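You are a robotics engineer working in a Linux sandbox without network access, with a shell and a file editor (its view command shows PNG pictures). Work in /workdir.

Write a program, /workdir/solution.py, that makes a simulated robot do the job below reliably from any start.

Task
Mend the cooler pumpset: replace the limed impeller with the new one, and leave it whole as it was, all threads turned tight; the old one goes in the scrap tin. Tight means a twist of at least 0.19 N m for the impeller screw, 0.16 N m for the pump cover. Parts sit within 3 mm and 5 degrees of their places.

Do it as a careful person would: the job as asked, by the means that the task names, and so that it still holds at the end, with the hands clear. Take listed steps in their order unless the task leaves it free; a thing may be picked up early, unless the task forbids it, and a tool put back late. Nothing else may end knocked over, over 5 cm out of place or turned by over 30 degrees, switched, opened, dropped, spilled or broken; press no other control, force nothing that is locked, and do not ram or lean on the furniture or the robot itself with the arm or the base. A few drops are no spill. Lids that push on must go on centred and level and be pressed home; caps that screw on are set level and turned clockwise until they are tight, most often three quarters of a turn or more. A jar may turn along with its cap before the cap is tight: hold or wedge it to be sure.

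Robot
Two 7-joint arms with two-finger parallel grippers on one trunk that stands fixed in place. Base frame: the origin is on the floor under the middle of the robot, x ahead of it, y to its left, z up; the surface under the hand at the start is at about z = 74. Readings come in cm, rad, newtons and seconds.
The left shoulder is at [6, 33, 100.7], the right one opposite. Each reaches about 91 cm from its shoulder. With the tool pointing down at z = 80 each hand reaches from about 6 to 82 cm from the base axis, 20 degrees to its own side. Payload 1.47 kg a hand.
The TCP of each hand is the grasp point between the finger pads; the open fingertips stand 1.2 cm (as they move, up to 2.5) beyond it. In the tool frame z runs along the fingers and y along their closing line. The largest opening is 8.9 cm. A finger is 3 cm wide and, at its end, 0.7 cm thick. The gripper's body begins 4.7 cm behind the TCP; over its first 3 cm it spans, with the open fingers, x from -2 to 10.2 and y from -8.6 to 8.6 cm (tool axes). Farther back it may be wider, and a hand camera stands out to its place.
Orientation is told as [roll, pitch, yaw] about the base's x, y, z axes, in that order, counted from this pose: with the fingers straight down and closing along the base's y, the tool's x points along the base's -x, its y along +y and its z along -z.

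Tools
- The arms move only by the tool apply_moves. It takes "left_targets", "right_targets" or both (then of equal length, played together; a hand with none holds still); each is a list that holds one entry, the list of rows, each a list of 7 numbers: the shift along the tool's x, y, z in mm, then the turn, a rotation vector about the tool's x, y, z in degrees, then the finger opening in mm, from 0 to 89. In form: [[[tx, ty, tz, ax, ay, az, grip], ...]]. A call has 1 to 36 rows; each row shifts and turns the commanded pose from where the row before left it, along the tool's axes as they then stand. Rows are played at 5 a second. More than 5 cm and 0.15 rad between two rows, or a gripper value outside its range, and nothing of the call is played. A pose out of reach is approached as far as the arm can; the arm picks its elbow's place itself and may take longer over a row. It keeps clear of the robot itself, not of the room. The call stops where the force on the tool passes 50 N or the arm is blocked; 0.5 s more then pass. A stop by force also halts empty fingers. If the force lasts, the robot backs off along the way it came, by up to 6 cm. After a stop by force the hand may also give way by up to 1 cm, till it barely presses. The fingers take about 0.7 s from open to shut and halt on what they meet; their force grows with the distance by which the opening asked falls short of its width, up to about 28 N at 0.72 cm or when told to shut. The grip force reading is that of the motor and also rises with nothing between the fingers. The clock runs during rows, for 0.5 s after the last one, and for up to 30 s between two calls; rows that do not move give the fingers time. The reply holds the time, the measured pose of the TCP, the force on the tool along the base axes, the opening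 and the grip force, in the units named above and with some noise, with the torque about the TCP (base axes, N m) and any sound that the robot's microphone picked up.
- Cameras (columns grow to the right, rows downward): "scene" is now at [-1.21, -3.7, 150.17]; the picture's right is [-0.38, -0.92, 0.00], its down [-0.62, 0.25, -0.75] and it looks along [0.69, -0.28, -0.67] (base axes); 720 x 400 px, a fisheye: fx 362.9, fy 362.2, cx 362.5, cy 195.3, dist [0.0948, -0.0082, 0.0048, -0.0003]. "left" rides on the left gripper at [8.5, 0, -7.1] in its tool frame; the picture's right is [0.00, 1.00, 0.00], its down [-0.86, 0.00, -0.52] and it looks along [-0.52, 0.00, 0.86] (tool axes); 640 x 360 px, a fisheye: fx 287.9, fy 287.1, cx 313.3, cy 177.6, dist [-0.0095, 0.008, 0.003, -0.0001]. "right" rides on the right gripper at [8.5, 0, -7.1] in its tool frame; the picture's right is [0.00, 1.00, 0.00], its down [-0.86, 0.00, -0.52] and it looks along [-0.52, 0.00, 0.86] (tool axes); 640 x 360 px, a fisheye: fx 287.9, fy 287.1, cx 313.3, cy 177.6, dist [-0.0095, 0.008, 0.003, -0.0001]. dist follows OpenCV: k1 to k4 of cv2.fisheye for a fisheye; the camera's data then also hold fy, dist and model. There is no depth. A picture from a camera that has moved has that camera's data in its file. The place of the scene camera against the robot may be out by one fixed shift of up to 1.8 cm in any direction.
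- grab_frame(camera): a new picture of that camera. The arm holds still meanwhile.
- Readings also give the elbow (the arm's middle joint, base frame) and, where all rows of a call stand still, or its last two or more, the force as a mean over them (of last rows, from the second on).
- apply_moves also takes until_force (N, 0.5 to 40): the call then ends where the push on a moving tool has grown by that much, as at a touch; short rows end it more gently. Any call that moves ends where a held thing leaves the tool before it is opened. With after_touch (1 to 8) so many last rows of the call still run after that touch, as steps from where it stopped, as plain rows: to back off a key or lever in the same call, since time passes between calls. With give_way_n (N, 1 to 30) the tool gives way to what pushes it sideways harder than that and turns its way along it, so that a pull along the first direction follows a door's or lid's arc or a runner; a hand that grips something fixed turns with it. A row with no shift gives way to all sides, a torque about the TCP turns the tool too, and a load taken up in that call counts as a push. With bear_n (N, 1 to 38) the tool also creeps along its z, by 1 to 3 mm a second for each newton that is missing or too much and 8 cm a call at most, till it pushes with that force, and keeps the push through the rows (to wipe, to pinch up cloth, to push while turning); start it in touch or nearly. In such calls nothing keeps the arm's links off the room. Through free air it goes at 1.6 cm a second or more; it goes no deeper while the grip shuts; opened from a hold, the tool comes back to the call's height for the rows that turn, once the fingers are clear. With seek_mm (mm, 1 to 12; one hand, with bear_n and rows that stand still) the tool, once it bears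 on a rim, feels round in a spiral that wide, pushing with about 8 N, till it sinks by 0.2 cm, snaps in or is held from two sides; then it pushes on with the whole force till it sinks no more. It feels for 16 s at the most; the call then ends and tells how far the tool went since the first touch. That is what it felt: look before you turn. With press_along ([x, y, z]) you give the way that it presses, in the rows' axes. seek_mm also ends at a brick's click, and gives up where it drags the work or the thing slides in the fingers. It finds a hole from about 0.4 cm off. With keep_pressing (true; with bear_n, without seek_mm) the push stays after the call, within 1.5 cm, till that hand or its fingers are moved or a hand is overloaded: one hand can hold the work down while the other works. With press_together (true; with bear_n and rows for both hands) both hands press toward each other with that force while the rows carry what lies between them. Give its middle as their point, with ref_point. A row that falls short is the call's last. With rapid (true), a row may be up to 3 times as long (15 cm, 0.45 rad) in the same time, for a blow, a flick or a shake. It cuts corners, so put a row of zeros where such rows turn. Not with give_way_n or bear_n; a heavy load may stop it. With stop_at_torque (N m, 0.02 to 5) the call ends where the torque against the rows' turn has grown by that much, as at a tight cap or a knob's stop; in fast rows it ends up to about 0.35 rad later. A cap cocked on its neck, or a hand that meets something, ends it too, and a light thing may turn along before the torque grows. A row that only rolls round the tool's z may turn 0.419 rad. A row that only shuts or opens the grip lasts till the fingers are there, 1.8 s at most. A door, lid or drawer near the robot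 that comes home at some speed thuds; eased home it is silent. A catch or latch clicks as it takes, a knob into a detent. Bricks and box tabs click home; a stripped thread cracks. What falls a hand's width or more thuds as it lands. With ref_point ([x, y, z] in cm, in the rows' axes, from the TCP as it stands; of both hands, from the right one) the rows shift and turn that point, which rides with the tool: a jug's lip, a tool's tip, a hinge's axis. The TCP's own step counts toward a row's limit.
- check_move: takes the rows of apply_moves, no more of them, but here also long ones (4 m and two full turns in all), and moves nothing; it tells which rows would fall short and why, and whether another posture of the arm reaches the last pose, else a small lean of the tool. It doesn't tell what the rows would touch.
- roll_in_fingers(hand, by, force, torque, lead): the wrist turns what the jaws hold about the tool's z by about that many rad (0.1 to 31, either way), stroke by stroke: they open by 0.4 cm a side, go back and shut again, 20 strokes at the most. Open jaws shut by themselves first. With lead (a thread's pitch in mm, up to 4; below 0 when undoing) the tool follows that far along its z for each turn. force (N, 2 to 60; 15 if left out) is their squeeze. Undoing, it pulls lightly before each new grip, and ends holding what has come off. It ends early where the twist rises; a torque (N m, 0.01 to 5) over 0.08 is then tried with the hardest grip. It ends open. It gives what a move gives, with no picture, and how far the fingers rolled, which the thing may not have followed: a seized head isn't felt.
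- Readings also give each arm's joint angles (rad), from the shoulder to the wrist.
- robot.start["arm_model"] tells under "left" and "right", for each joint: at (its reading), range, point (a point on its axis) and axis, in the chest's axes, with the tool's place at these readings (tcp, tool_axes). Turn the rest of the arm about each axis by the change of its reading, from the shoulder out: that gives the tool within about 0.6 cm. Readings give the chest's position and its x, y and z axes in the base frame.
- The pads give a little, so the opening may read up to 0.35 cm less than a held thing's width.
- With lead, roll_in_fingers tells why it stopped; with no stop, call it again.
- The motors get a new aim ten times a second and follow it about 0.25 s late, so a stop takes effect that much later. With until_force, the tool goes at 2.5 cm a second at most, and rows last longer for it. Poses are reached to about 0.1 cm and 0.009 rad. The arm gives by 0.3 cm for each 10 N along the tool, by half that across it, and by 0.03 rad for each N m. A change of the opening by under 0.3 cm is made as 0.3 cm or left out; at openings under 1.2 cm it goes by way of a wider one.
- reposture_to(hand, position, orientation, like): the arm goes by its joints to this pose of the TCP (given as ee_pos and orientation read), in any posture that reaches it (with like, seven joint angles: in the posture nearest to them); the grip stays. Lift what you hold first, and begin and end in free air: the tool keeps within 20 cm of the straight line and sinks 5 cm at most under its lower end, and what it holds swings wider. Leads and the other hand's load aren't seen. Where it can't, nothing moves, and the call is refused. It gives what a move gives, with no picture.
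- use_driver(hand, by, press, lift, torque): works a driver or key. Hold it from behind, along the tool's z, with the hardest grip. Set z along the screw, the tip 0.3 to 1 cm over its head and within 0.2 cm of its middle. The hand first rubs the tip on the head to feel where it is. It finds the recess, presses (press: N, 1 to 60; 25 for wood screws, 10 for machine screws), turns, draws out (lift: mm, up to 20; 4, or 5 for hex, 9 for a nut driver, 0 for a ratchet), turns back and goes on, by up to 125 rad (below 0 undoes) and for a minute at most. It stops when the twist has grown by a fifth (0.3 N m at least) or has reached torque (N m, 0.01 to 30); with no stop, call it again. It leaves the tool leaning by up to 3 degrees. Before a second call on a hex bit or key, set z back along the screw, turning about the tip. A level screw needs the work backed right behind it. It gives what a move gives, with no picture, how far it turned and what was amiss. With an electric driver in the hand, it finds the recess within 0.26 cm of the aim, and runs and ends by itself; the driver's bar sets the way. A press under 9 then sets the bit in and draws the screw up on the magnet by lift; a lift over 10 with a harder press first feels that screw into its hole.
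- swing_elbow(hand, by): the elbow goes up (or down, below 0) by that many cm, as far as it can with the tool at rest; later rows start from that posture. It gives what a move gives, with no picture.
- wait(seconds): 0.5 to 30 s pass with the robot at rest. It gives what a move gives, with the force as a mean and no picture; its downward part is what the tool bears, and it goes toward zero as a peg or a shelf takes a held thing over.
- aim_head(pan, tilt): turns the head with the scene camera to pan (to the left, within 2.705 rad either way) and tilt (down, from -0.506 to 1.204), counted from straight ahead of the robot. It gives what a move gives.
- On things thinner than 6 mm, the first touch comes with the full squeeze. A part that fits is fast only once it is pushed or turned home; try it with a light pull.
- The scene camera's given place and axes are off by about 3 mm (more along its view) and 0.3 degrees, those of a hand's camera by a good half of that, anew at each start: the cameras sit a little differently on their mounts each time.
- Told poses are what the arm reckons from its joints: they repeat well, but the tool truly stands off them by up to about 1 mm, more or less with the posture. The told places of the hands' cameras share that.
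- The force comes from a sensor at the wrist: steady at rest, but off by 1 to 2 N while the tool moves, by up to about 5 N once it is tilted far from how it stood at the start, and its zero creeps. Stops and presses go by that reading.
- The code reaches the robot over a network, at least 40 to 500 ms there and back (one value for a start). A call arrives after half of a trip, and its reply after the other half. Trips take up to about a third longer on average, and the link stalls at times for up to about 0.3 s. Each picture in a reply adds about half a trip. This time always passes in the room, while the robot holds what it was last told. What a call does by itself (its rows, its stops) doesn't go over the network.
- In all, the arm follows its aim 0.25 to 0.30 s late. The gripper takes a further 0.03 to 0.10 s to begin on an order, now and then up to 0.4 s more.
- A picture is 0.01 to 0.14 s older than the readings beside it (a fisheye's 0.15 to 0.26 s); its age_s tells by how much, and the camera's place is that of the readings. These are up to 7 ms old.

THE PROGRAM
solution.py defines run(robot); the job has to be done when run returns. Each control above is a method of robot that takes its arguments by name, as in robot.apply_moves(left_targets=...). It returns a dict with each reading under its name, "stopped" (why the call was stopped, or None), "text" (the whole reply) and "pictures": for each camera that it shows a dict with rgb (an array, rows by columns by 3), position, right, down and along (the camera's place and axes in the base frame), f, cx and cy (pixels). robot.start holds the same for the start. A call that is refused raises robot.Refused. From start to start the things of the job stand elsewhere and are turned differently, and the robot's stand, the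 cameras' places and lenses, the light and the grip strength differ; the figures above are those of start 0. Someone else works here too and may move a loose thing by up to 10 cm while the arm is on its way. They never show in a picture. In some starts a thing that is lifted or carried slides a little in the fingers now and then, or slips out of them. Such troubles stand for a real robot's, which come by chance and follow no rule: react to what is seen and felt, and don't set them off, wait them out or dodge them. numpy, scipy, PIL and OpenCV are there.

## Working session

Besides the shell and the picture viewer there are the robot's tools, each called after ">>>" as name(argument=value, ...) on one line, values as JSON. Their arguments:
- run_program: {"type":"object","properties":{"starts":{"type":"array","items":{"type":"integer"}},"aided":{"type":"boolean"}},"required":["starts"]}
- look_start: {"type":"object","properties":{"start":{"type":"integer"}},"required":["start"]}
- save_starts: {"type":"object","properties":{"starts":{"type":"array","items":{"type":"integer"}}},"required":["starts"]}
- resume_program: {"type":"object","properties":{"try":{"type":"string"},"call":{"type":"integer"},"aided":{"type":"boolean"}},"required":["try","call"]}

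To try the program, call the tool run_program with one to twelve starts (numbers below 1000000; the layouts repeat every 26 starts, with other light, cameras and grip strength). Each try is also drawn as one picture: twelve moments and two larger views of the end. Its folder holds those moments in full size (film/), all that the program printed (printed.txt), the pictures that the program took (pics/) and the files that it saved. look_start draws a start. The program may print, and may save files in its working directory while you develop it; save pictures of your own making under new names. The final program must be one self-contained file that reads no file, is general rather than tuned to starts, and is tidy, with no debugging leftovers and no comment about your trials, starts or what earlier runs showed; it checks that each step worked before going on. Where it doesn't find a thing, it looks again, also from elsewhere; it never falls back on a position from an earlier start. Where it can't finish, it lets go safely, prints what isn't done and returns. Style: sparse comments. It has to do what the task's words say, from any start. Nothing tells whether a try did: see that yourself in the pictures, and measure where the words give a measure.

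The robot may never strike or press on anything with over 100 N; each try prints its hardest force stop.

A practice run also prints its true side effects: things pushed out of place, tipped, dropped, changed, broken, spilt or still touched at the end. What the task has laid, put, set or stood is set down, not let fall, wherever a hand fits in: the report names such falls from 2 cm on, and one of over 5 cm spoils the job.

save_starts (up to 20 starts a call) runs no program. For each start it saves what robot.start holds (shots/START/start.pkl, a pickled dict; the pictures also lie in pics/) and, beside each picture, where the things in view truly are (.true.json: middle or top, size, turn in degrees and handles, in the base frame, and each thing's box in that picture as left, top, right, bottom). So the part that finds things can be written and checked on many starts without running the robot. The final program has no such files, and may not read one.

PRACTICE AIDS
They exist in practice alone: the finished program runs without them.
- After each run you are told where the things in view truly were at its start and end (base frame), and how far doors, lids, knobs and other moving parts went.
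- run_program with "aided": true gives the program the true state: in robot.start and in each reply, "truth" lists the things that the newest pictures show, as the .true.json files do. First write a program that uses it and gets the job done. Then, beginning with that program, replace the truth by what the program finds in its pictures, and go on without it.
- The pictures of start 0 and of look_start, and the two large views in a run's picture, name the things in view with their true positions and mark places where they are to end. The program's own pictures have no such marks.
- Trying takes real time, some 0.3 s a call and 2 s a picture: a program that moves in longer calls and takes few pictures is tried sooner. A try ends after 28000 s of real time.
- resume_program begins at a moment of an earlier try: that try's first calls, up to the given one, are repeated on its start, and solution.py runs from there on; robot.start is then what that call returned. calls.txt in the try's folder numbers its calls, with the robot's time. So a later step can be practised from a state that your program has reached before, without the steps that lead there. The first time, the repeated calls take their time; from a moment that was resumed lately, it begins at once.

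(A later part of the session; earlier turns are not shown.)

```bash
cd /workdir; cat src/d_hands.py
```

```text
class Handling(Bench):
    """Picking things up, putting them down, and getting back what has fallen."""
    PITCHES = (-70, 35)

    def plan_grip(self, arm, part, turn):
        """The cost and pose of the best grip from above; with a turn, the hand is upright and can turn so far."""
        low, high = arm.yaws(part.at)
        yaws = np.arange(low - 15, high - turn - 44, 15)
        if part is self.driver:
            yaws = [low - 15 + (self.flats - turn - low + 15) % 180]
        options = []
        for pitch in [0] if turn else [0, 8, -8, 16, -16, 24, -24, 32, -32]:
            for yaw in yaws:
                poses = [pitched(yaw + some, pitch).placing(2.5 * UP, part.at + (part.grip - 2.5) * UP)
                         for some in np.arange(0, turn + 1, 45)]
                if arm.stretch(poses[0].raised(2.5)) <= arm.REACH:
                    room = min(self.room(pose, part.width + 2.0, part) for pose in poses)
                    cost = abs(pitch) / 16 + 2 * max(2.5 - room, 0) + abs(yaw + turn - high + 60) / 600
                    if room > -0.3:
                        options.append((cost + arm.misgiving(poses[0]) / 4, poses[0]))
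        return min(options, key=lambda option: option[0], default=(np.inf, None))

    def shut(self, arm, part, *moves):
        arm.go(*moves, 0.0)
        if not arm.holds(part.width):
            arm.release()
            raise part.lose(arm.pose.beyond(part.grip - part.middle), f'the fingers missed the {part.name}')

    def centre(self, arm, part, pose):
        """Grips twice, a quarter turn apart, which centres a loose part in the hand and the hand on a fast one."""
        moves = []
        for turn in (90, 0):
            self.shut(arm, part, *moves)
            closing = pose.axes[:, 1]
            pose = replace(pose, p=pose.p + closing * ((arm.pose.p - pose.p) @ closing), yaw=pose.yaw + turn)
            moves = [part.width + 1.4, replace(arm.aim, yaw=pose.yaw), pose, None]
        return pose

    def hold(self, arm, part, pose):
        arm.load, part.state = Load(part, pose, pose.beyond(2.5) - (part.grip - 2.5) * UP), 'held'

    def take(self, arm, part, centred=True):
        for _ in range(4):
            cost, pose = self.plan_grip(arm, part, 90 * centred)
            log('plan', part.name, cost, pose)
            if pose is None:
                raise Trouble(f'there is no room to grip the {part.name}')
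            arm.opening = part.width + 2.2
            self.travel(arm, pose.raised(max(6.0, 10.0 - part.grip)))
            before = part.at
            if self.sight(arm, part):
                break
        else:
            raise Trouble(f'the {part.name} does not stay in its place')
        pose = replace(pose, p=pose.p + part.at - before)
        if part is self.driver:
            pose.yaw += (self.flats - pose.yaw + 45) % 90 - 45
        arm.go(pose.raised(part.height - part.grip + 3.5), step=2.0)
        if arm.lower(pose, force=5.0, step=0.5) > 0.4:
            raise part.lose(part.at + part.middle * UP, f'the fingers met something above the {part.name}')
        if centred:
            pose = self.centre(arm, part, pose)
        else:
            self.shut(arm, part)
        self.hold(arm, part, pose)

    def grips_across(self, part, foot, axis):
        """Ways to grip a fallen part round its body, with their cost; those that can turn it upright are cheap."""
        middle, depth = foot + part.middle * axis, part.middle * axis[2] + part.sink(axis[2]) - 0.15
        pitches = range(self.PITCHES[0], 31, 5)
        if part is self.screw:
            pitches, depth = range(self.PITCHES[0], 1, 5), min(depth, 0.55)
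        for arm, skew, pitch in product(self.arms, range(0, 360, 30 if part.height < 4 else 180), pitches):
            # The lowest corner of the fingers goes down to whatever the part lies on.
            level, steep = abs(heading(pitch)[:2]) + 1e-6
            inward = min(0.45 if part is self.screw else 1.5, 0.5 * depth / steep)
            offset = np.array([(1.5 - inward) * (1 if pitch > 0 else -1), 0,
                               tip_reach(2 * part.radius) - min(2.0, (depth - inward * steep) / level)])
            low, high = arm.yaws(middle)
            yaw = low - 15 + (np.degrees(np.arctan2(axis[1], axis[0])) + skew - low + 15) % 360
            pose = pitched(yaw, pitch).placing(offset, middle)
            if yaw > high + 15 or arm.stretch(pose.raised(4.0)) > arm.REACH:
                continue
            load, room = Load(part, pose, foot, axis), self.room(pose, 2 * part.radius + 2.0, part)
            cost = self.tilt_left(load) / 15
            if not self.rights(arm, load):
                # A screw that is laid down with its head too low falls back onto it.
                cost = 5 + cost / 2 + 5 * load.skew + 4 * (part is self.screw and self.tilt_left(load) > 78)
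            if room > -0.1:
                yield cost + 4 * max(1.5 - room, 0) + arm.strain(pose) / 2 + abs(pitch) / 40 + 0.5 * arm.parked, arm, pose

    def come_down(self, arm, pose, part, least):
        """Goes down beside a fallen part, by feel wherever the room is small; returns how far above the pose it ends."""
        heights = least + np.arange(0, 22, 2)
        height = next((one for one in heights if self.room(pose.raised(one), arm.opening, part) > 2.5), heights[-1])
        self.travel(arm, pose.raised(height))
        return arm.lower(pose, force=3.0, step=0.4, short=0.4 * part.radius)

    def shoves(self, part, foot, axis):
        """Ways to push a part into the open with the shut fingertips: cost, arm, first pose and stroke."""
        body, middle = part.hull(foot, axis), foot + part.middle * axis
        floor, top = max(body[:, 2].min(), self.ground(middle, middle[2], part)), body[:, 2].max()
        snug = min(self.clearance(body, part).min(), 0.0) - 0.3
        tilts = np.vstack([np.zeros(3), 14 * circle(6), 27 * circle(8), 40 * circle(8)])
        for way, length, aside, rise in product(circle(16), (3, 7, 12), (0, 0.9, -0.9), (0.9, 2.5)):
            behind = np.max((middle - body) @ way) + 1.3 + 0.35 * (top - floor - rise)
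            tip = np.append(middle[:2], floor + rise) - behind * way + aside * np.cross(UP, way)
            lane, end = np.linspace(0, (length + 1) * way, 6), middle + length * way
            if (tip[2] > top - 0.4 or self.clearance(body + lane[:, None], part).min() < snug
                    or self.clearance(tip + lane + UP, part).min() < 1.0):
                continue
            gain = min(self.gaps(end, part), 8) + min(apart(end, self.pump), 16) / 4 - abs(end[0] - 54) / 6 - length / 8
            across = np.degrees(np.arctan2(way[1], way[0])) + 90
            for arm, half_turn, tilt in product(self.arms, (0, 180), tilts):
                low, high = arm.yaws(tip)
                pose = Pose(tip, low + (across + half_turn - low) % 360, tilt).placing(tip_reach(0) * UP, tip)
                ends = [pose.raised(4.0), replace(pose, p=pose.p + lane[-1]).raised(4.0)]
                if pose.yaw < high and max(map(arm.stretch, ends)) <= arm.REACH:
                    room = self.room(pose, 0.0, part, lane)
                    if room > 0.2:
                        cost = 4 * max(1.2 - room, 0) + np.linalg.norm(tilt) / 25 + abs(aside) + rise / 2
                        yield cost + max(map(arm.strain, ends)) + 0.5 * arm.parked - gain, arm, pose, lane[-1]

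    def shove(self, part, foot, axis):
        """Pushes a part out of a tight place, or moves a neighbour away; returns whether there was a way to."""
        part.state, part.at = 'lost', foot + part.middle * axis
        cost, arm, pose, stroke = min(self.shoves(part, foot, axis), key=lambda way: way[0], default=[np.inf] * 4)
        log('shove', part.name, np.degrees(np.arccos(axis[2])), cost, pose, stroke)
        for other in (self.strainer, self.cover, self.old, self.new):
            if cost > -2 and other.state == 'laid' and apart(other.at, part.at) < other.radius + part.radius + 5:
                if min(self.plan_grip(one, other, 0)[0] for one in self.arms) < 6:
                    self.shift(other)
                    return True
        if np.isinf(cost):
            return False
        arm.opening = 0.0
        if self.come_down(arm, pose, part, part.hull(foot, axis)[:, 2].max() - pose.p[2] + 5.0) < 0.5:
            start = arm.aim.raised(max(arm.z - pose.p[2], 0))
            arm.go(replace(start, p=start.p + stroke), step=0.5, until_force=8)
            part.at = part.at + (arm.aim.p - start.p) * [1, 1, 0] - unit(stroke)
        arm.mishaps.append(pose)
        clear = replace(arm.aim, p=arm.aim.p - 0.4 * unit(stroke))
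        arm.go(clear, arm.within_reach(replace(clear, p=clear.beyond(-7.0))), step=1.0)
        return True

    def take_across(self, arm, pose, part, foot, axis):
        arm.opening = min(2 * part.radius + 2.0, 8.9)
        gap = self.come_down(arm, pose, part, part.radius + 3.5)
        if gap > 0.6 * part.radius:
            raise arm.held_up(f'the fingers met something above the fallen {part.name}')
        arm.go(arm.aim.raised(0.15 * (gap > 0.1)), 0.0)
        if not 1.0 < arm.width / part.radius < 2.4:
            arm.release()
            raise arm.held_up(f'the fingers missed the fallen {part.name}')
        arm.load, part.at = Load(part, replace(pose, p=arm.pose.p), foot, axis), None

    def tilt_left(self, load):
        return abs(load.slant + np.clip(-load.slant, *self.PITCHES))

    def hole(self, part):
        """Where a part that cannot stand by itself is kept: in its block, or in the limed impeller's bore."""
        if part is self.screw:
            return self.old.at + (part.seat - self.old.seat) * UP
        return self.holster if part is self.driver else None

    def rights(self, arm, load):
        """Whether the hand can lean so far that the part goes into its hole, or comes upright when it is let go."""
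        part, hole = load.part, self.hole(load.part)
        if load.skew > 0.2 or hole is not None and apart(hole, arm.shoulder) > 76:
            return False
        bears = {self.driver: 3, self.screw: 15}.get(part, 0.7 * np.degrees(np.arctan2(part.radius, part.middle)))
        return self.tilt_left(load) < bears

    def plan_put(self, arm, spot, upright=True):
        """The pose that stands the load on the spot, or lays it so that a leaning hand can come at it."""
        part, slant = arm.load.part, arm.load.slant
        pitch = np.clip(np.sign(slant) * (0 if upright else 60 if part is self.screw else 90) - slant, *self.PITCHES)
        foot = spot + part.sink(np.cos(np.radians(slant + pitch))) * UP * (abs(slant + pitch) > 1)
        low, high = arm.yaws(spot)
        yaws = np.clip(arm.load.yaw + np.arange(-360, 361, 15), low - 15, high - 45)

        def cost(yaw, lean):
            pose = pitched(yaw, lean).placing(arm.load.foot, foot)
            return (2 * max(2.5 - self.room(pose, arm.width + 1.6, part), 0) + abs(yaw - arm.load.yaw) / 300
                    + abs(lean) / 60 * (arm.strain(pose) + max(abs(arm.stretch(pose.raised(3.0)) - 53) - 8, 0))
                    + arm.misgiving(pose) / 4)

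        leans = [pitch] if upright else [pitch, pitch, *self.PITCHES]
        yaw = min(yaws, key=lambda one: sum(cost(one, lean) for lean in leans))
        return pitched(yaw, pitch).placing(arm.load.foot, foot)

    def let_go(self, arm, spot):
        part = arm.load.part
        if part.state == 'held':
            part.state, part.at = 'laid', spot
        else:
            part.at = arm.aim.beyond(1.0)
        arm.release(arm.within_reach(arm.aim.raised(max(part.height - part.grip + 4.0, 3.0))))

    def put(self, arm, spot, upright=True):
        part = arm.load.part
        pose = arm.within_reach(self.plan_put(arm, spot, upright))
        self.travel(arm, pose.raised(3.0), step=3.0)
        gap = arm.lower(pose, force=2.5, step=0.3, past=1.5, short=0.5)
        log('put', part.name, spot, gap)
        self.let_go(arm, spot)

    def put_in_hole(self, arm, foot):
        """Slides the load down a hole, feeling about for it if need be; returns whether it went in."""
        part = arm.load.part
        pose = self.plan_put(arm, foot)
        self.travel(arm, pose.raised(part.entry + 2.5), step=3.0)
        for ring in range(4 if part is self.driver else 2):
            for shift in 0.1 * ring * (part.entry / 2 + 2) * circle(max(6 * ring, 1)):
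                trial = replace(pose, p=pose.p + shift)
                if ring:
                    arm.go(arm.aim.raised(0.5), trial.raised(arm.aim.p[2] + 0.5 - pose.p[2]))
                gap = arm.lower(trial, force=2.5, step=0.12, short=0.3 * part.entry)
                log('hole', part.name, shift, gap)
                if gap < 0.7 * part.entry:
                    arm.lower(trial, force=1.3 * part.entry, step=0.15, past=0.6, short=0.3 * part.entry)
                    self.let_go(arm, foot)
                    if part is self.screw:
                        part.state, part.at = 'riding', foot
                    return True
        return False

    def put_away(self, arm):
        part = arm.load.part
        upright = self.rights(arm, arm.load)
        if part in (self.driver, self.screw):
            if upright and self.put_in_hole(arm, self.hole(part)):
                return
            part.state, part.at, upright = 'lost', None, False
        if part is self.driver and arm is self.left:
            spot = self.free_spot(self.arms, gap=14.0)
        elif part.state == 'lost':
            spot = self.free_spot([arm], gap=15.0)
        elif part in (self.strainer, self.cover) and arm is self.worker:
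            spot = self.free_spot([arm], alone=True)
        else:
            spot = self.free_spot([arm, self.worker] + [self.left] * (part is self.old))
        self.put(arm, spot, upright)

    def shift(self, part):
        """Moves an upright part to where there is room round it."""
        arm = min(self.arms, key=lambda one: self.plan_grip(one, part, 0)[0] + (one is not self.worker))
        if self.plan_grip(arm, part, 0)[0] > 8 and self.shove(part, part.at, UP):
            self.retrieve(part)
        else:
            part.state = 'laid'
            self.take(arm, part, centred=False)
            self.put_away(arm)

    def recover(self, part):
        """Takes a lost part one move nearer to standing in a known place."""
        if part is self.tin:
            at, score = part.fit(self.overview(), BENCH, TABLE)
            if score > 0.3:
                part.state, part.at = 'laid', at
            return
        foot, axis = self.find(part)
        off_seat = np.linalg.norm(foot + part.height / 2 * (axis - UP) - self.seat(part))
        if part is self.driver and axis[2] > 0.95 and apart(foot, self.holster) < 2:
            part.state, part.at = 'laid', self.holster
        elif part.seat and abs(axis[2]) > 0.9 and off_seat < 1.3:
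            part.state = 'fitted'
        elif axis[2] < 0.99 or part in (self.driver, self.screw):
            grips = self.grips_across(part, foot, axis)
            cost, arm, pose = min(grips, key=lambda grip: grip[0], default=(np.inf, None, None))
            log('across', part.name, np.degrees(np.arccos(axis[2])), cost, pose, pose and Load(part, pose, foot, axis).slant, pose and Load(part, pose, foot, axis).skew)
            if cost > 17 and self.shove(part, foot, axis):
                return
            if pose is None:
                raise Trouble(f'there is no room to get at the {part.name}')
            self.take_across(arm, pose, part, foot, axis)
            self.put_away(arm)
        else:
            part.state, part.at = 'laid', foot + part.middle * (axis - UP)
            if part.at[2] < TABLE + 0.8:
                part.at[2] = TABLE
            else:
                self.shift(part)

    def retrieve(self, part):
        for _ in range(5):
            if part.state == 'lost':
                self.recover(part)
        if part.state == 'lost':
            raise Trouble(f'the {part.name} does not come upright')

    def empty_hands(self):
        for arm in self.arms:
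            if arm.load and arm.load.part.state != 'fitted':
                self.put_away(arm)
            elif arm.opening == 0 and arm.width > 0.3:
                arm.release()

    def clear_up(self):
        self.empty_hands()
        for part in self.parts:
            if part is not self.screw:
                self.retrieve(part)
```

```bash
cd /workdir; cat src/e_job.py
```

```text
class Job(Handling):
    """The steps of the repair. Each may leave a part in the hand, and each can be begun again after trouble."""

    def over_seat(self, part, height=0.0, below_top_yaw=0.0):
        yaw = self.worker.yaws(self.pump)[1] - below_top_yaw
        return Pose(self.seat(part) + (part.grip + height) * UP, yaw)

    def hover(self, part, below_top_yaw):
        self.worker.opening = part.width + 1.6
        self.travel(self.worker, self.over_seat(part, part.height - part.grip + 4.4, below_top_yaw))

    def feel_top(self, part):
        """How far the part stands proud of its seat, felt with the shut fingertips."""
        arm = self.worker
        pose = Pose(self.seat(part) + (part.height + 2.44) * UP, arm.aim.yaw)
        arm.go(pose.raised(1.0), None, 0.0, step=2.0)
        proud = arm.lower(pose, force=2.0, step=0.12, past=0.8, short=part.rest + 0.2)
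        arm.go(pose.raised(proud + 0.6))
        log('top', part.name, proud)
        if not -0.35 < proud < part.rest + 0.3:
            raise part.lose(self.seat(part) + part.middle * UP, f'the {part.name} does not sit on the pump')
        return proud

    def pinch(self, arm, pose):
        """Sets the fingertips down on the screw's flange and shuts them on its low head."""
        gap = arm.lower(pose, force=2.0, step=0.08, past=0.35, short=0.3)
        if arm.go(arm.aim.raised(-0.05), 0.0, empty=True):
            arm.go(0.0)
        return gap

    def regrip(self, part, height, below_top_yaw):
        """Takes a new hold of a part on the pump; returns how high it stands."""
        arm, pose = self.worker, self.over_seat(part, height, below_top_yaw)
        if part is self.screw:
            lifted = replace(arm.aim, p=pose.p + 0.3 * UP)
            arm.go(1.35, lifted, replace(lifted, yaw=pose.yaw), None)
            height += self.pinch(arm, pose)
            log('screw height', height)
            return height
        moves = [part.width + 1.2, replace(arm.aim, yaw=pose.yaw)]
        if arm.z > pose.p[2] + 0.6:
            arm.go(*moves)
            moves = []
            if arm.lower(pose, force=5.0, step=0.5) > 0.4:
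                raise part.lose(self.seat(part) + part.middle * UP, f'the fingers met something above the {part.name}')
        self.shut(arm, part, *moves, pose, None)
        return height

    def stroke(self, part, angle, **options):
        """Turns the gripped part along its thread, clockwise if the angle is positive."""
        arm, start = self.worker, self.worker.aim
        goal = replace(start.raised(-part.thread * angle / 360), yaw=start.yaw - angle)
        stopped = arm.go(goal, empty=True, **options)
        return start.yaw - arm.pose.yaw, stopped

    def is_free(self, part):
        """Whether the gripped part follows a light pull."""
        arm = self.worker
        if not arm.holds(part.width):
            return False
        arm.go(arm.aim.raised(0.22), None, None, empty=True)
        if arm.read('force')[2] < -2.2 or not arm.holds(part.width):
            return False
        return not arm.go(arm.aim.raised(0.3), step=0.1, until_force=2.5) and arm.holds(part.width)

    def unscrew(self, part):
        """Turns the part back with the fingers; returns whether it came free."""
        self.hover(part, 300)
        height = max(self.feel_top(part), 0)
        for count in range(12):
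            height = self.regrip(part, height, 300)
            if count >= 3 and height < 0.15:
                break
            turned = -self.stroke(part, -300)[0] * self.worker.holds(part.width)
            height = min(height + turned / 360 * part.thread, part.rest)
            if height > 0.8 * part.rest and self.is_free(part):
                return True
        return False

    def lift_off(self, part, force):
        arm = self.worker
        self.hold(arm, part, arm.aim)
        clear = arm.within_reach(self.over_seat(part, part.entry + 0.2, arm.yaws(self.pump)[1] - arm.aim.yaw))
        if all(arm.go(clear, step=0.3, until_force=force) for _ in range(3)):
            part.state = 'fitted'
            raise Trouble(f'the {part.name} does not come off')
        self.put_away(arm)

    def insert(self, part):
        """Lowers the held part onto the pump, as far as it goes by itself."""
        arm, pose = self.worker, self.over_seat(part, part.rest)
        self.travel(arm, pose.raised(part.entry - part.rest + 1.5), step=3.0)
        gap = arm.lower(pose, force=2.5, step=0.08 * part.entry, past=0.9)
        log('insert', part.name, gap)
        if gap > 0.25:
            arm.go(None, None, None, bear_n=5, seek_mm=4)
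            gap = arm.z - pose.p[2]
            log('seek', gap)
        if gap > 0.3:
            raise part.lose(None, f'the {part.name} does not go into its place')
        part.state = 'fitted'

    def set_on(self, part):
        """Ends with the part resting on the pump and the fingers round it."""
        if part.state == 'fitted':
            self.hover(part, 0)
            self.regrip(part, part.rest, 0)
            return
        if self.plan_grip(self.worker, part, 90)[0] > 3.2:
            self.shift(part)
        self.take(self.worker, part)
        self.insert(part)

    def drive(self, angle, **options):
        """Works the screwdriver on the screw; returns whether it turned so far or, with a torque, came tight."""
        arm, part = self.right, self.driver
        self.take(arm, part)
        if arm.width > 3.27:
            self.flats += 90
            self.let_go(arm, self.holster)
            self.take(arm, part)
        self.holster = arm.aim.beyond(part.grip)
        arm.go(arm.within_reach(arm.aim.raised(part.entry + 0.7)), step=1.0)
        recess = self.seat(self.screw) + (self.screw.height - 0.2) * UP
        for short in (0.0, 0.15, 0.0, 0.25):
            aim = recess - short * heading(arm.bearing(recess))
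            pose = arm.within_reach(Pose(aim + part.grip * UP, arm.yaws(aim)[1]), 63.3)
            over = [pose.placing((part.grip + height) * UP, aim) for height in (3.4, 0.85)]
            self.travel(arm, over[0], step=3.0)
            early = arm.lower(over[1], force=3.0, step=0.4, short=0.15)
            if early > 1.0:
                raise Trouble('the screwdriver has slid in the fingers')
            arm.go(pose.placing((part.grip + 0.85 + (early + 0.6) * (early > 0.15)) * UP, aim), None, None)
            reply = self.link.call('use_driver', hand=arm.name, by=np.radians(angle), press=10, lift=4, **options)
            arm.resync()
            arm.check_load()
            why = reply['stopped'] or ''
            log('tip', arm.pose.beyond(part.grip) - self.seat(self.screw))
            if apart(arm.pose.beyond(part.grip), recess) < 0.45:
                if 'twist' in why or 'torque' in why if options else not why:
                    return True
        return False

    def survey(self):
        views = self.overview()
        wanted = {self.strainer: TABLE + self.strainer.seat, self.driver: TABLE + 0.76, self.new: TABLE, self.tin: TABLE}
        for part, z in wanted.items():
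            at, score = part.fit(views, BENCH, z)
            log('survey', part.name, at, score)
            if score > 0.3:
                part.at = at
        for part in wanted:
            if part.at is None:
                raise Trouble(f'the {part.name} is not to be seen')
        self.pump = self.strainer.at - self.strainer.seat * UP
        self.holster = self.driver.at
        self.worker = self.left if self.pump[1] > 2.0 else self.right

    def locate_pump(self):
        arm, part = self.worker, self.strainer
        part.at, arm.opening = self.seat(part), part.width + 2.6
        self.travel(arm, self.over_seat(part, 3.5, 90))
        self.sight(arm, part)
        self.pump = part.at - part.seat * UP
        self.pump[2] += self.feel_top(part)
        for _ in range(3):
            pose = self.over_seat(part, 0, 90)
            arm.go(part.width + 2.0, replace(arm.aim, yaw=pose.yaw))
            if arm.lower(pose, force=5.0, step=0.5) > 0.4:
                raise Trouble('the fingers met something above the strainer')
            self.pump[:2] = self.centre(arm, part, pose).p[:2]
            log('pump', self.pump)
            if apart(self.pump, pose.p) < 0.2:
                break

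    def remove_strainer(self):
        if self.strainer.state == 'fitted':
            if apart(self.worker.aim.p, self.pump) > 0.5 or self.worker.opening == 0:
                self.hover(self.strainer, 0)
            self.regrip(self.strainer, 0, 0)
            self.lift_off(self.strainer, 40)

    def remove_cover(self):
        if self.cover.state == 'fitted':
            if not self.unscrew(self.cover):
                raise Trouble('the cover does not come undone')
            self.lift_off(self.cover, 10)

    def loosen_screw(self):
        if not self.drive(-140):
            raise Trouble('the screwdriver does not turn the screw')

    def remove_impeller(self):
        """The screw is undone with the fingers, and then rides off loose in the impeller's bore."""
        arm, part = self.worker, self.old
        if part.state != 'fitted':
            return
        self.record()
        if self.screw.state == 'lost':
            self.hover(part, 0)
        elif self.unscrew(self.screw):
            arm.lower(replace(self.over_seat(self.screw, self.screw.rest), yaw=arm.aim.yaw), force=2.0, step=0.08, past=0.1)
        else:
            arm.release()
            self.loosen_screw()
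            raise Trouble('the screw was still too tight for the fingers')
        self.regrip(part, 0, 0)
        self.screw.state, self.screw.at = 'riding', None
        self.lift_off(part, 10)

    def fit_impeller(self):
        self.set_on(self.new)
        self.worker.release()
        if self.feel_top(self.new) > 0.15:
            raise self.new.lose(self.seat(self.new), 'the new impeller stands proud')

    def pick_screw(self):
        arm, part = self.worker, self.screw
        if self.plan_grip(arm, self.old, 90)[0] > 3.2:
            self.shift(self.old)
        for _ in range(4):
            pose, stood = self.plan_grip(arm, self.old, 90)[1], self.old.at
            if pose is None:
                raise Trouble('the screw is out of reach')
            arm.opening = 2.2
            self.travel(arm, pose.raised(6.0))
            if self.sight(arm, self.old):
                break
        if apart(stood, self.old.at) < 0.3:
            self.old.at = stood
        pose = replace(pose, p=self.hole(part) + part.grip * UP)
        arm.go(pose.raised(1.5), step=2.0)
        arm.lower(pose.raised(0.08), force=3.0, step=0.3)
        pose.yaw += 90
        arm.go(0.9, 2.2, replace(arm.aim, yaw=pose.yaw), 0.9, 1.35, pose.raised(0.25), None)
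        self.pinch(arm, pose)
        if arm.width < 0.3:
            raise part.lose(part.at, 'the screw is no longer in the limed impeller')
        if not arm.holds(part.width):
            raise Trouble('the fingers missed the screw')
        self.hold(arm, part, pose)

    def fit_screw(self):
        arm, part = self.worker, self.screw
        if part.state == 'lost':
            self.old.at = self.old.fit(self.look_round(self.old), around(self.old.at, 12.0), TABLE)[0]
            self.retrieve(part)
        if part.state == 'fitted':
            self.hover(part, 0)
            height = self.regrip(part, max(self.feel_top(part), 0), 0)
        else:
            self.pick_screw()
            try:
                arm.go(arm.aim.raised(1.8), step=0.5)
                self.insert(part)
            except Trouble:
                # A screw that slips over a bore is felt for there first.
                for state, place in (('riding', self.old.at), ('fitted', self.pump)):
                    if not arm.load and apart(part.at, place) < 4.0:
                        part.state = state
                raise
            arm.go(arm.aim.raised(-0.05))
            arm.load, height = None, part.rest
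        for _ in range(10):
            turned, stopped = self.stroke(part, 300, stop_at_torque=0.08)
            height = max(height - part.thread * turned / 360, 0)
            if stopped and height < 0.1:
                break
            height = self.regrip(part, height, 0)
        arm.release()
        if self.feel_top(part) > 0.15:
            raise Trouble('the screw has not run in')

    def tighten_screw(self):
        if not self.drive(720, torque=0.38):
            raise Trouble('the screw did not come tight')

    def fit_cover(self):
        part = self.cover
        self.set_on(part)
        done = 0.0
        for _ in range(8):
            angle, pace = (217, 23.5) if done < 600 else (140, 4.0)
            turned, tight = self.stroke(part, angle, roll=pace, stop_at_torque=0.28)
            done += turned
            if tight:
                break
            self.regrip(part, max(part.rest - part.thread * done / 360, 0), 0)
        log('cover', done)
        self.worker.release()
        if self.feel_top(part) > 0.12 or not tight:
            self.remove_cover()
            raise Trouble('the cover did not run down tight')

    def fit_strainer(self):
        arm, part = self.worker, self.strainer
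        self.set_on(part)
        arm.go(arm.aim.raised(-3.4), step=0.15, until_force=36)
        arm.resync()
        if self.is_free(part):
            raise Trouble('the strainer has not snapped on')
        arm.release()
        if self.feel_top(part) > 0.12:
            raise Trouble('the strainer stands proud')

    def scrap_old(self):
        part = self.old
        arm = min(self.arms, key=lambda one: apart(one.shoulder, self.tin.at))
        if self.plan_grip(arm, part, 0)[0] > 3.2 and apart(part.at, self.tin.at) > 7:
            self.shift(part)
        self.take(arm, part, centred=False)
        for _ in range(4):
            self.travel(arm, self.plan_put(arm, self.tin.at).raised(9.0), step=3.0)
            if self.sight(arm, self.tin):
                break
        self.put(arm, self.tin.at + 0.4 * UP)
        self.travel(arm, Pose(part.at + 13 * UP, arm.aim.yaw))
        self.sight(arm, self.tin)
        self.sight(arm, part)
        if apart(part.at, self.tin.at) > 4.0:
            raise Trouble('the limed impeller is not in the tin')

    def stand_back(self):
        self.empty_hands()
        for arm in self.arms:
            self.park(arm)


def run(robot):
    job = Job(robot)
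    steps = [job.survey, job.locate_pump, job.remove_strainer, job.remove_cover, job.loosen_screw,
             job.remove_impeller, job.fit_impeller, job.fit_screw, job.tighten_screw, job.fit_cover,
             job.fit_strainer, job.scrap_old, job.stand_back]
    failures = 0
    while steps and failures < 10:
        try:
            job.clear_up()
            log('STEP', steps[0].__name__)
            steps[0]()
            steps, failures = steps[1:], 0
            job.left.mishaps, job.right.mishaps = [], []
        except Trouble as trouble:
            print(f'Trouble: {trouble}.')
            log('TROUBLE', trouble)
            failures += 1
    if steps:
        print('Not done:', ', '.join(step.__name__.replace('_', ' ') for step in steps))
        if job.holster is not None:
            with suppress(Trouble):
                job.stand_back()
```

```bash
cd /workdir; cat src/z_dev.py src/t_loop.py; cat mock.py mock4.py; cat ev.py lg.py
```

```text
# ---------------- development wrapper ----------------
import traceback
_f = open('log.txt', 'w')
_print = print
def _p(*a):
    _print(*a, file=_f, flush=True)
np.set_printoptions(precision=2, suppress=True)
_state = {'n': 0, 'clock': 0, 'seen': {}}

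def log(*a):
    _p('   >>', *[round(v, 2) if isinstance(v, float) else v for v in a])

class _Spy:
    def __init__(s, robot):
        s.r = robot; s.start = robot.start; s.Refused = robot.Refused; s.rel = {}; s.last = robot.start; s.h = 'right'
    def __getattr__(s, name):
        f = getattr(s.r, name)
        def g(**kw):
            rep = f(**kw)
            _state['n'] += 1
            h = kw.get('hand') or ('left' if 'left_targets' in kw else 'right' if 'right_targets' in kw else s.h)
            s.h = h
            opts = {k: (round(float(v), 2) if isinstance(v, float) else v) for k, v in kw.items() if not k.endswith('_targets') and k not in ('hand', 'position', 'orientation', 'like')}
            if 'left_ee_pos' in rep:
                s.last = rep
                n = len(kw.get(h + '_targets', [[]])[0])
                ex = [l for l in rep['text'].split('\n') if l and not l.startswith(('left_', 'right_', 'chest', 'head', 'clock', 'stopped: stopped in', 'stopped in', 'left joints allow', 'right joints allow'))]
                st = (rep['stopped'] or '').replace('the force on the tool changed by as much as was asked', 'TOUCH').split('; the commanded')[0]
                _p(_state['n'], 't%.1f' % rep['clock'], h[0].upper(), name if name != 'apply_moves' else 'r%d' % n, opts or '', rep[h + '_ee_pos'],
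                      np.round(np.degrees(rep[h + '_orientation']), 1), 'F', rep[h + '_force'], 'Tz', rep[h + '_torque'][2], 'w', rep[h + '_grip_width'], 'J', ' '.join('%.1f' % v for v in rep[h + '_joint angles']), st, *ex)
            else:
                _p(_state['n'], name, opts)
            p = np.array(s.last[h + '_ee_pos']); R = Rotation.from_euler('xyz', s.last[h + '_orientation']).as_matrix() * [-1, 1, -1]
            for t in rep.get('truth', []) or []:
                if 'centre' not in t: continue
                c = np.array(t['centre']); key = (tuple(t['centre']), t.get('tilt'))
                if _state['seen'].get(t['name']) != key:
                    _state['seen'][t['name']] = key
                    rel = (c - p) @ R
                    _p('        T', t['name'], t['centre'], 'tilt', t.get('tilt'), 'yaw', t['yaw'], ('rel %s' % rel) if np.linalg.norm(rel) < 8 else '')
            return rep
        return g

_run = run
def run(robot):
    try:
        _run(_Spy(robot))
    except Exception:
        _p(traceback.format_exc())
        print(traceback.format_exc().splitlines()[-1])
        for c in ('left', 'right', 'scene'): robot.grab_frame(camera=c)


_go = Arm.go
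_plan = {'armed': None}

def go(self, *moves, **options):
    load = self.load
    if load and len(moves) > 5 and not options.get('empty') and _plan['armed'] is load.part:
        _plan['armed'] = None
        poses = [m for m in moves if m is not None]
        k = int(_plan['rng'].uniform(0.2, 0.95) * len(poses))
        _go(self, *poses[:k + 1], **options)
        log('DROP', load.part.name, self.pose.p)
        _go(self, min(self.width + 2.5, 8.9), poses[min(k + 1, len(poses) - 1)], None, None, **options)
        raise load.part.lose(np.append(self.pose.p[:2], TABLE + 2), 'dropped on purpose')
    return _go(self, *moves, **options)

Arm.go = go

class Late(Exception): pass

def run(robot):
    rng = _plan['rng'] = np.random.default_rng(int(abs(robot.start['left_ee_pos'][0] * 1000 + robot.start['right_ee_pos'][2] * 37000)))
    job = Job(robot)
    call = job.link.call
    def timed(name, **kw):
        if job.link.last['clock'] > 1350: raise Late
        return call(name, **kw)
    job.link.call = timed
    def do(step):
        for _ in range(7):
            try:
                job.clear_up()
                log('STEP', step.__name__)
                step()
                job.left.mishaps, job.right.mishaps = [], []
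                return
            except Trouble as t:
                log('TROUBLE', t)
        raise Late
    def carry(part, back=False):
        done = []
        def step():
            if done: return
            arm = job.right if part is job.driver else job.worker
            if job.plan_grip(arm, part, 90)[0] > 3.2 and part is not job.driver: job.shift(part)
            job.take(arm, part)
            if part is job.driver: job.holster = arm.aim.beyond(part.grip); arm.go(arm.within_reach(arm.aim.raised(part.entry + 0.7)), step=1.0)
            done.append(1)
            goal = Pose(job.pump + (19.5 + part.grip + 1.5) * UP, arm.yaws(job.pump)[1])
            if not back: _plan['armed'] = part
            job.travel(arm, goal, step=3.0)
            _plan['armed'] = part
            job.put_away(arm)
        step.__name__ = 'carry ' + part.name
        return step
    def screw_trip():
        done = []
        def step():
            part = job.screw
            if part.state == 'lost':
                job.old.at = job.old.fit(job.look_round(job.old), around(job.old.at, 12.0), TABLE)[0]
                job.retrieve(part)
            if done: return
            job.pick_screw()
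            done.append(1)
            job.worker.go(job.worker.aim.raised(1.8), step=0.5)
            _plan['armed'] = part
            job.travel(job.worker, replace(job.over_seat(part, 2.9), p=job.over_seat(part, 2.9).p + 2.5 * heading(rng.uniform(0, 360))), step=3.0)
        step.__name__ = 'screw trip'
        return step
    try:
        for step in (job.survey, job.locate_pump, job.remove_strainer, job.remove_cover): do(step)
        log('PUMP', job.pump)
        if MODE(job, rng):
            while True:
                part = rng.choice([job.driver] * 6 + [job.cover, job.cover, job.new, job.strainer])
                do(carry(part, part is job.driver and rng.random() < 0.3))
                do(job.remove_strainer); do(job.remove_cover)
        do(job.loosen_screw)
        if rng.random() < 0.6: _plan['armed'] = job.old
        do(job.remove_impeller)
        do(job.fit_impeller)
        while True: do(screw_trip())
    except Late:
        log('END')

def MODE(job, rng):
    return int(round(job.pump[1] / 5)) % 2 != 0
import pickle,json,sys,io,contextlib
src=''.join(open('src/'+f).read() for f in ['a_vision.py','b_arm.py','c_bench.py','d_hands.py','e_job.py'])
exec(src)
VERB=len(sys.argv)>1
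def log(*a):
    if VERB: print('  >>',*a)
np.set_printoptions(precision=2,suppress=True)
class Refused(Exception): pass
class Mock:
    Refused=Refused
    def __init__(s,d):
        s.d=d; s.t=0; s.p={};s.R={};s.yaw={};s.w={}; s.worst=0; s.j7=0; s.n=0; s.pics=0
        for h in('left','right'):
            s.p[h]=np.array(d[h+'_ee_pos']); s.R[h]=Rotation.from_euler('xyz',d[h+'_orientation']).as_matrix()*[-1,1,-1]; s.yaw[h]=0; s.w[h]=8.88
        s.start=s.rep(); s.start['pictures']=d['pictures']; s.want=0
    def j(s,h):
        sd=1 if h=='left' else -1
        az=np.degrees(np.arctan2(s.p[h][1]-33*sd,s.p[h][0]-6))
        return np.radians(sd*(s.yaw[h]-az))-np.pi
    def rep(s):
        r={'stopped':None,'text':'','clock':s.t}
        for h in('left','right'):
            r[h+'_ee_pos']=list(s.p[h]); r[h+'_orientation']=list(Rotation.from_matrix(s.R[h]*[-1,1,-1]).as_euler('xyz')); r[h+'_grip_width']=s.w[h]
            r[h+'_joint angles']=[0,(np.hypot(s.p[h][0]-6,abs(s.p[h][1])-33)-47)/20,0,0,0,0,s.j(h)]; r[h+'_torque']=[0,0,0.4]; r[h+'_force']=[0,0,0]
        return r
    def apply_moves(s,**kw):
        s.n+=1
        for h in('left','right'):
            if h+'_targets' not in kw: continue
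            rows=kw[h+'_targets'][0]; assert 1<=len(rows)<=36
            for r in rows:
                a=np.radians(r[3:6]); lim=0.419 if np.hypot(*a[:2])<1e-6 and np.linalg.norm(r[:3])<3 else 0.15
                assert np.linalg.norm(r[:3])<=50 and np.linalg.norm(a)<=lim and 0<=r[6]<=89,r
                s.p[h]=s.p[h]+s.R[h]@np.array(r[:3])/10; s.R[h]=s.R[h]@Rotation.from_rotvec(a).as_matrix()
                y=np.degrees(np.arctan2(-s.R[h][0,1],s.R[h][1,1])); s.yaw[h]=y+360*round((s.yaw[h]-y)/360)
                s.w[h]=r[6]/10 if r[6]>0 else 0.31
                arm=getattr(JOB,h); z=s.R[h][:,2]; b=arm.shoulder-(s.p[h]-24.7*z)
                s.worst=max(s.worst,np.linalg.norm(b-7.6*unit(b-z*(b@z)))); s.j7=max(s.j7,abs(s.j(h)))
            if VERB: print(h[0],len(rows),s.p[h],round(s.yaw[h]),'tilt %.1f'%np.degrees(np.arccos(-s.R[h][2,2].clip(-1,1))),round(s.w[h],2),{k:v for k,v in kw.items() if 'targets' not in k})
        s.t+=0.2*len(rows)+0.8
        r=s.rep()
        return r
    def reposture_to(s,hand,position,orientation,like):
        s.p[hand]=np.array(position); s.R[hand]=Rotation.from_euler('xyz',orientation).as_matrix()*[-1,1,-1]; y=np.degrees(orientation[2]); sd=1 if hand=='left' else -1; w=np.degrees(np.arctan2(position[1]-33*sd,position[0]-6))+sd*np.degrees(like[6]+np.pi); s.yaw[hand]=y+360*round((w-y)/360); s.t+=3; return s.rep()
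    def aim_head(s,**k): return s.rep()
    def grab_frame(s,camera): s.pics+=1; return {'pictures':s.d['pictures']}
    def use_driver(s,**k): s.t+=25; return dict(s.rep(),turned=k['by'],stopped='the twist has grown' if k['by']>0 else None)
Arm.holds=lambda s,w:True
Arm.check_load=lambda s:None
View.__init__=lambda *a:None
View.mask=lambda *a:None
View.sample=lambda s,m,p:-np.real(np.exp(1j*np.linspace(0,2*np.pi,72,endpoint=False))**4)[None]
def fit(self,views,area,z):
    if self.at is not None: return self.at.copy(),0.9
    return np.array([*TR[self.name][:2],z]),0.9
Part.fit=fit
Job.is_free=lambda s,p: p is not s.strainer
_ft=Job.feel_top
def ft(s,p):
    try: _ft(s,p)
    except Trouble: p.state='fitted'
    return 0.0
Job.feel_top=ft
Job.pinch=lambda s,a,p:(a.go(p,0.0),0.0)[1]
_st=Job.stroke
def st(s,p,a,**o):
    t,_=_st(s,p,a,**o); return t,(a==140 or p is s.screw)
Job.stroke=st
_fs=Job.free_spot
def fs(s,*a,**k):
    p=_fs(s,*a,**k); s.spots.append((int(p[0]),int(p[1]))); return p
Job.free_spot=fs
ji=Job.__init__
def init(self,r):
    global JOB; JOB=self; ji(self,r); self.spots=[]
Job.__init__=init
for s in ([int(sys.argv[1])] if VERB else range(26)):
    d=pickle.load(open(f'shots/{s}/start.pkl','rb'))
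    T={}
    for c in ['scene','left','right']:
        for t in json.load(open(f'shots/{s}/pics/000_{c}.true.json'))['things']: T[t['name']]=t
    c=np.array(T['pump strainer']['centre'])
    TR={'strainer':c,'new impeller':T['new impeller']['centre'],'screwdriver':c+[4,-27,0],'scrap tin':T['kpump scrap']['top']}
    M=Mock(d)
    try: run(M); e=''
    except Trouble as t: e=t
    print(s,np.int32(TR['new impeller'][:2]),JOB.spots,'t %.0f calls %d pics %d stretch %.2f j7 %.2f'%(M.t,M.n,M.pics,M.worst,M.j7),e)
# the harness on the mock, with real image code for subtract/locate/attitude
import sys,time
sys.argv=sys.argv[:1]
src=open('mock.py').read().split("for s in ([int")[0]
src=src.replace("View.__init__=lambda *a:None","").replace("View.mask=lambda *a:None","").replace("View.sample=lambda","_x=lambda").replace("VERB=len(sys.argv)>1","VERB=False")
exec(src)
exec(open('src/t_loop.py').read().replace('1350','1000'))
def log(*a):
    if a[0] not in('route','plan','sight','flats','top','screw height','survey','pump'): print('  >>',*[str(x)[:60] for x in a])
R=np.random.default_rng(0)
_loc={Part:Part.locate,Screw:Screw.locate}
def locate(self,views,points,count):
    t0=time.time(); _loc[type(self)](self,views,points,count); print('locate %.1fs'%(time.time()-t0),len(points))
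    at=self.at if self.at is not None else np.array([50,-20,75.])
    for _ in range(99):
        if JOB.gaps(at,self)>self.radius: break
        at=at+R.normal(size=3)
    if self is JOB.screw: return np.array([*at[:2],74.6-1.16]),UP,0.9
    t=np.radians(80 if self is JOB.driver else R.choice([0,100])); ax=np.sin(t)*heading(R.uniform(0,360))+np.cos(t)*UP
    return np.array([*at[:2],74+self.sink(ax[2])])-self.middle*ax*[1,1,0],ax,0.9
Part.locate=Screw.locate=locate
_am=Mock.apply_moves
def am(s,**kw):
    r=_am(s,**kw)
    for h in('left','right'):
        p=next((p for p in JOB.parts if p.state=='lost'),None)
        if h+'_targets' in kw and s.w[h]==0.31 and p is not None and len(kw[h+'_targets'][0])==2: s.w[h]=2*p.radius
    return s.rep()
Mock.apply_moves=am
for s in (12,1):
    d=pickle.load(open(f'shots/{s}/start.pkl','rb')); T={}
    for c in ['scene','left','right']:
        for t in json.load(open(f'shots/{s}/pics/000_{c}.true.json'))['things']: T[t['name']]=t
    c=np.array(T['pump strainer']['centre'])
    TR={'strainer':c,'new impeller':T['new impeller']['centre'],'screwdriver':c+[4,-27,0],'scrap tin':T['kpump scrap']['top']}
    M=Mock(d); run(M); print(M.t,M.worst,M.j7)
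import sys,re
# events of a run: python3 ev.py 022_start290 [from-text] [max]
L=open(f'runs/{sys.argv[1]}/log.txt').read().split('\n'); n=0; out=[]; T={}
names={'strainer':'pump strainer','cover':'pump cover','limed':'limed impeller','new':'new impeller','screw':'impeller screw','screwdriver':'stubby screwdriver'}
on=len(sys.argv)<3 or sys.argv[2]=='-'; last=None
for l in L:
    if not on and sys.argv[2] in l: on=True
    m=re.match(r'(\d+) ',l)
    if m: n=int(m[1])
    m=re.match(r'\s+T (.*?) (\[.*?\]) tilt (\S+)',l)
    if m: T[m[1]]=m[2].replace(',','')+'t'+m[3]
    if not on: continue
    if 'passed its limit' in l or 'left the tool' in l: out.append(f'{n}:'+('FORCE' if 'limit' in l else 'LEFT'))
    m=re.match(r'\s+>> (\w+) (.*)',l)
    if not m: continue
    k,r=m[1],re.sub(r'\s+',' ',m[2]).replace('[ ','[').replace(' ]',']')
    r=re.sub(r'(\.\d)\d+',r'\1',r) if k!='find' else r
    if k in('STEP','DROP','GONE','TROUBLE','hole'): s=f'{k} {r[:70]}'
    elif k=='find':
        w=r.split()[0]; v=re.findall(r'\[.*?\]|None|changes',r); ax=v[2]
        import numpy as np
        t='' if ax=='None' else 't%d'%np.degrees(np.arccos(float(ax[1:-1].split()[2])))
        s='find%s %s%s s%s (T%s)'%('O' if v[0]=='None' else 'C' if v[0]=='changes' else '',re.sub(r'(\.\d)\d+',r'\1',v[1]),t,r.split()[-1],T.get(names[w]))
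    elif k in('across','shove'):
        s=k+' '+re.sub(r'Pose\(p=array\((.*?)\), yaw=np.float64\((.*?)\), tilt=array\((.*?)\)\)',r'y\2 tl\3',r.split(' ',2 if 'impeller' in r else 1)[-1]).replace(',','')
    elif k=='put': s='put '+r.split('[')[1]
    else: continue
    if s!=last: out.append(f'{n}:{s}')
    last=s
print('\n'.join(out[:int(sys.argv[3]) if len(sys.argv)>3 else 999]))
import sys,re
f=sys.argv[1]; L=open(f'runs/{f}/log.txt').read().split('Traceback')[0].split('\n')
a=sys.argv[2] if len(sys.argv)>2 else '-20'; n=int(sys.argv[3]) if len(sys.argv)>3 else 999
i=len(L)+int(a) if a.startswith('-') else next(k for k,l in enumerate(L) if (l.startswith(a+' ') if a.isdigit() else a in l))
for l in L[max(i,0):i+n]:
    if re.match(r'\s+T (leaflet|oil can)',l): continue
    l=re.sub(r' +',' ',l).replace("'",'').replace('stopped in row','@').replace(' (right hand)','').replace(' (left hand)','').replace('until_force','uf').replace('stubby screwdriver','drv').replace(', ',' ')
    if 'J' not in sys.argv: l=re.sub(r' J( -?\d\.\d){7}','',l)
    print(l[:260])
```

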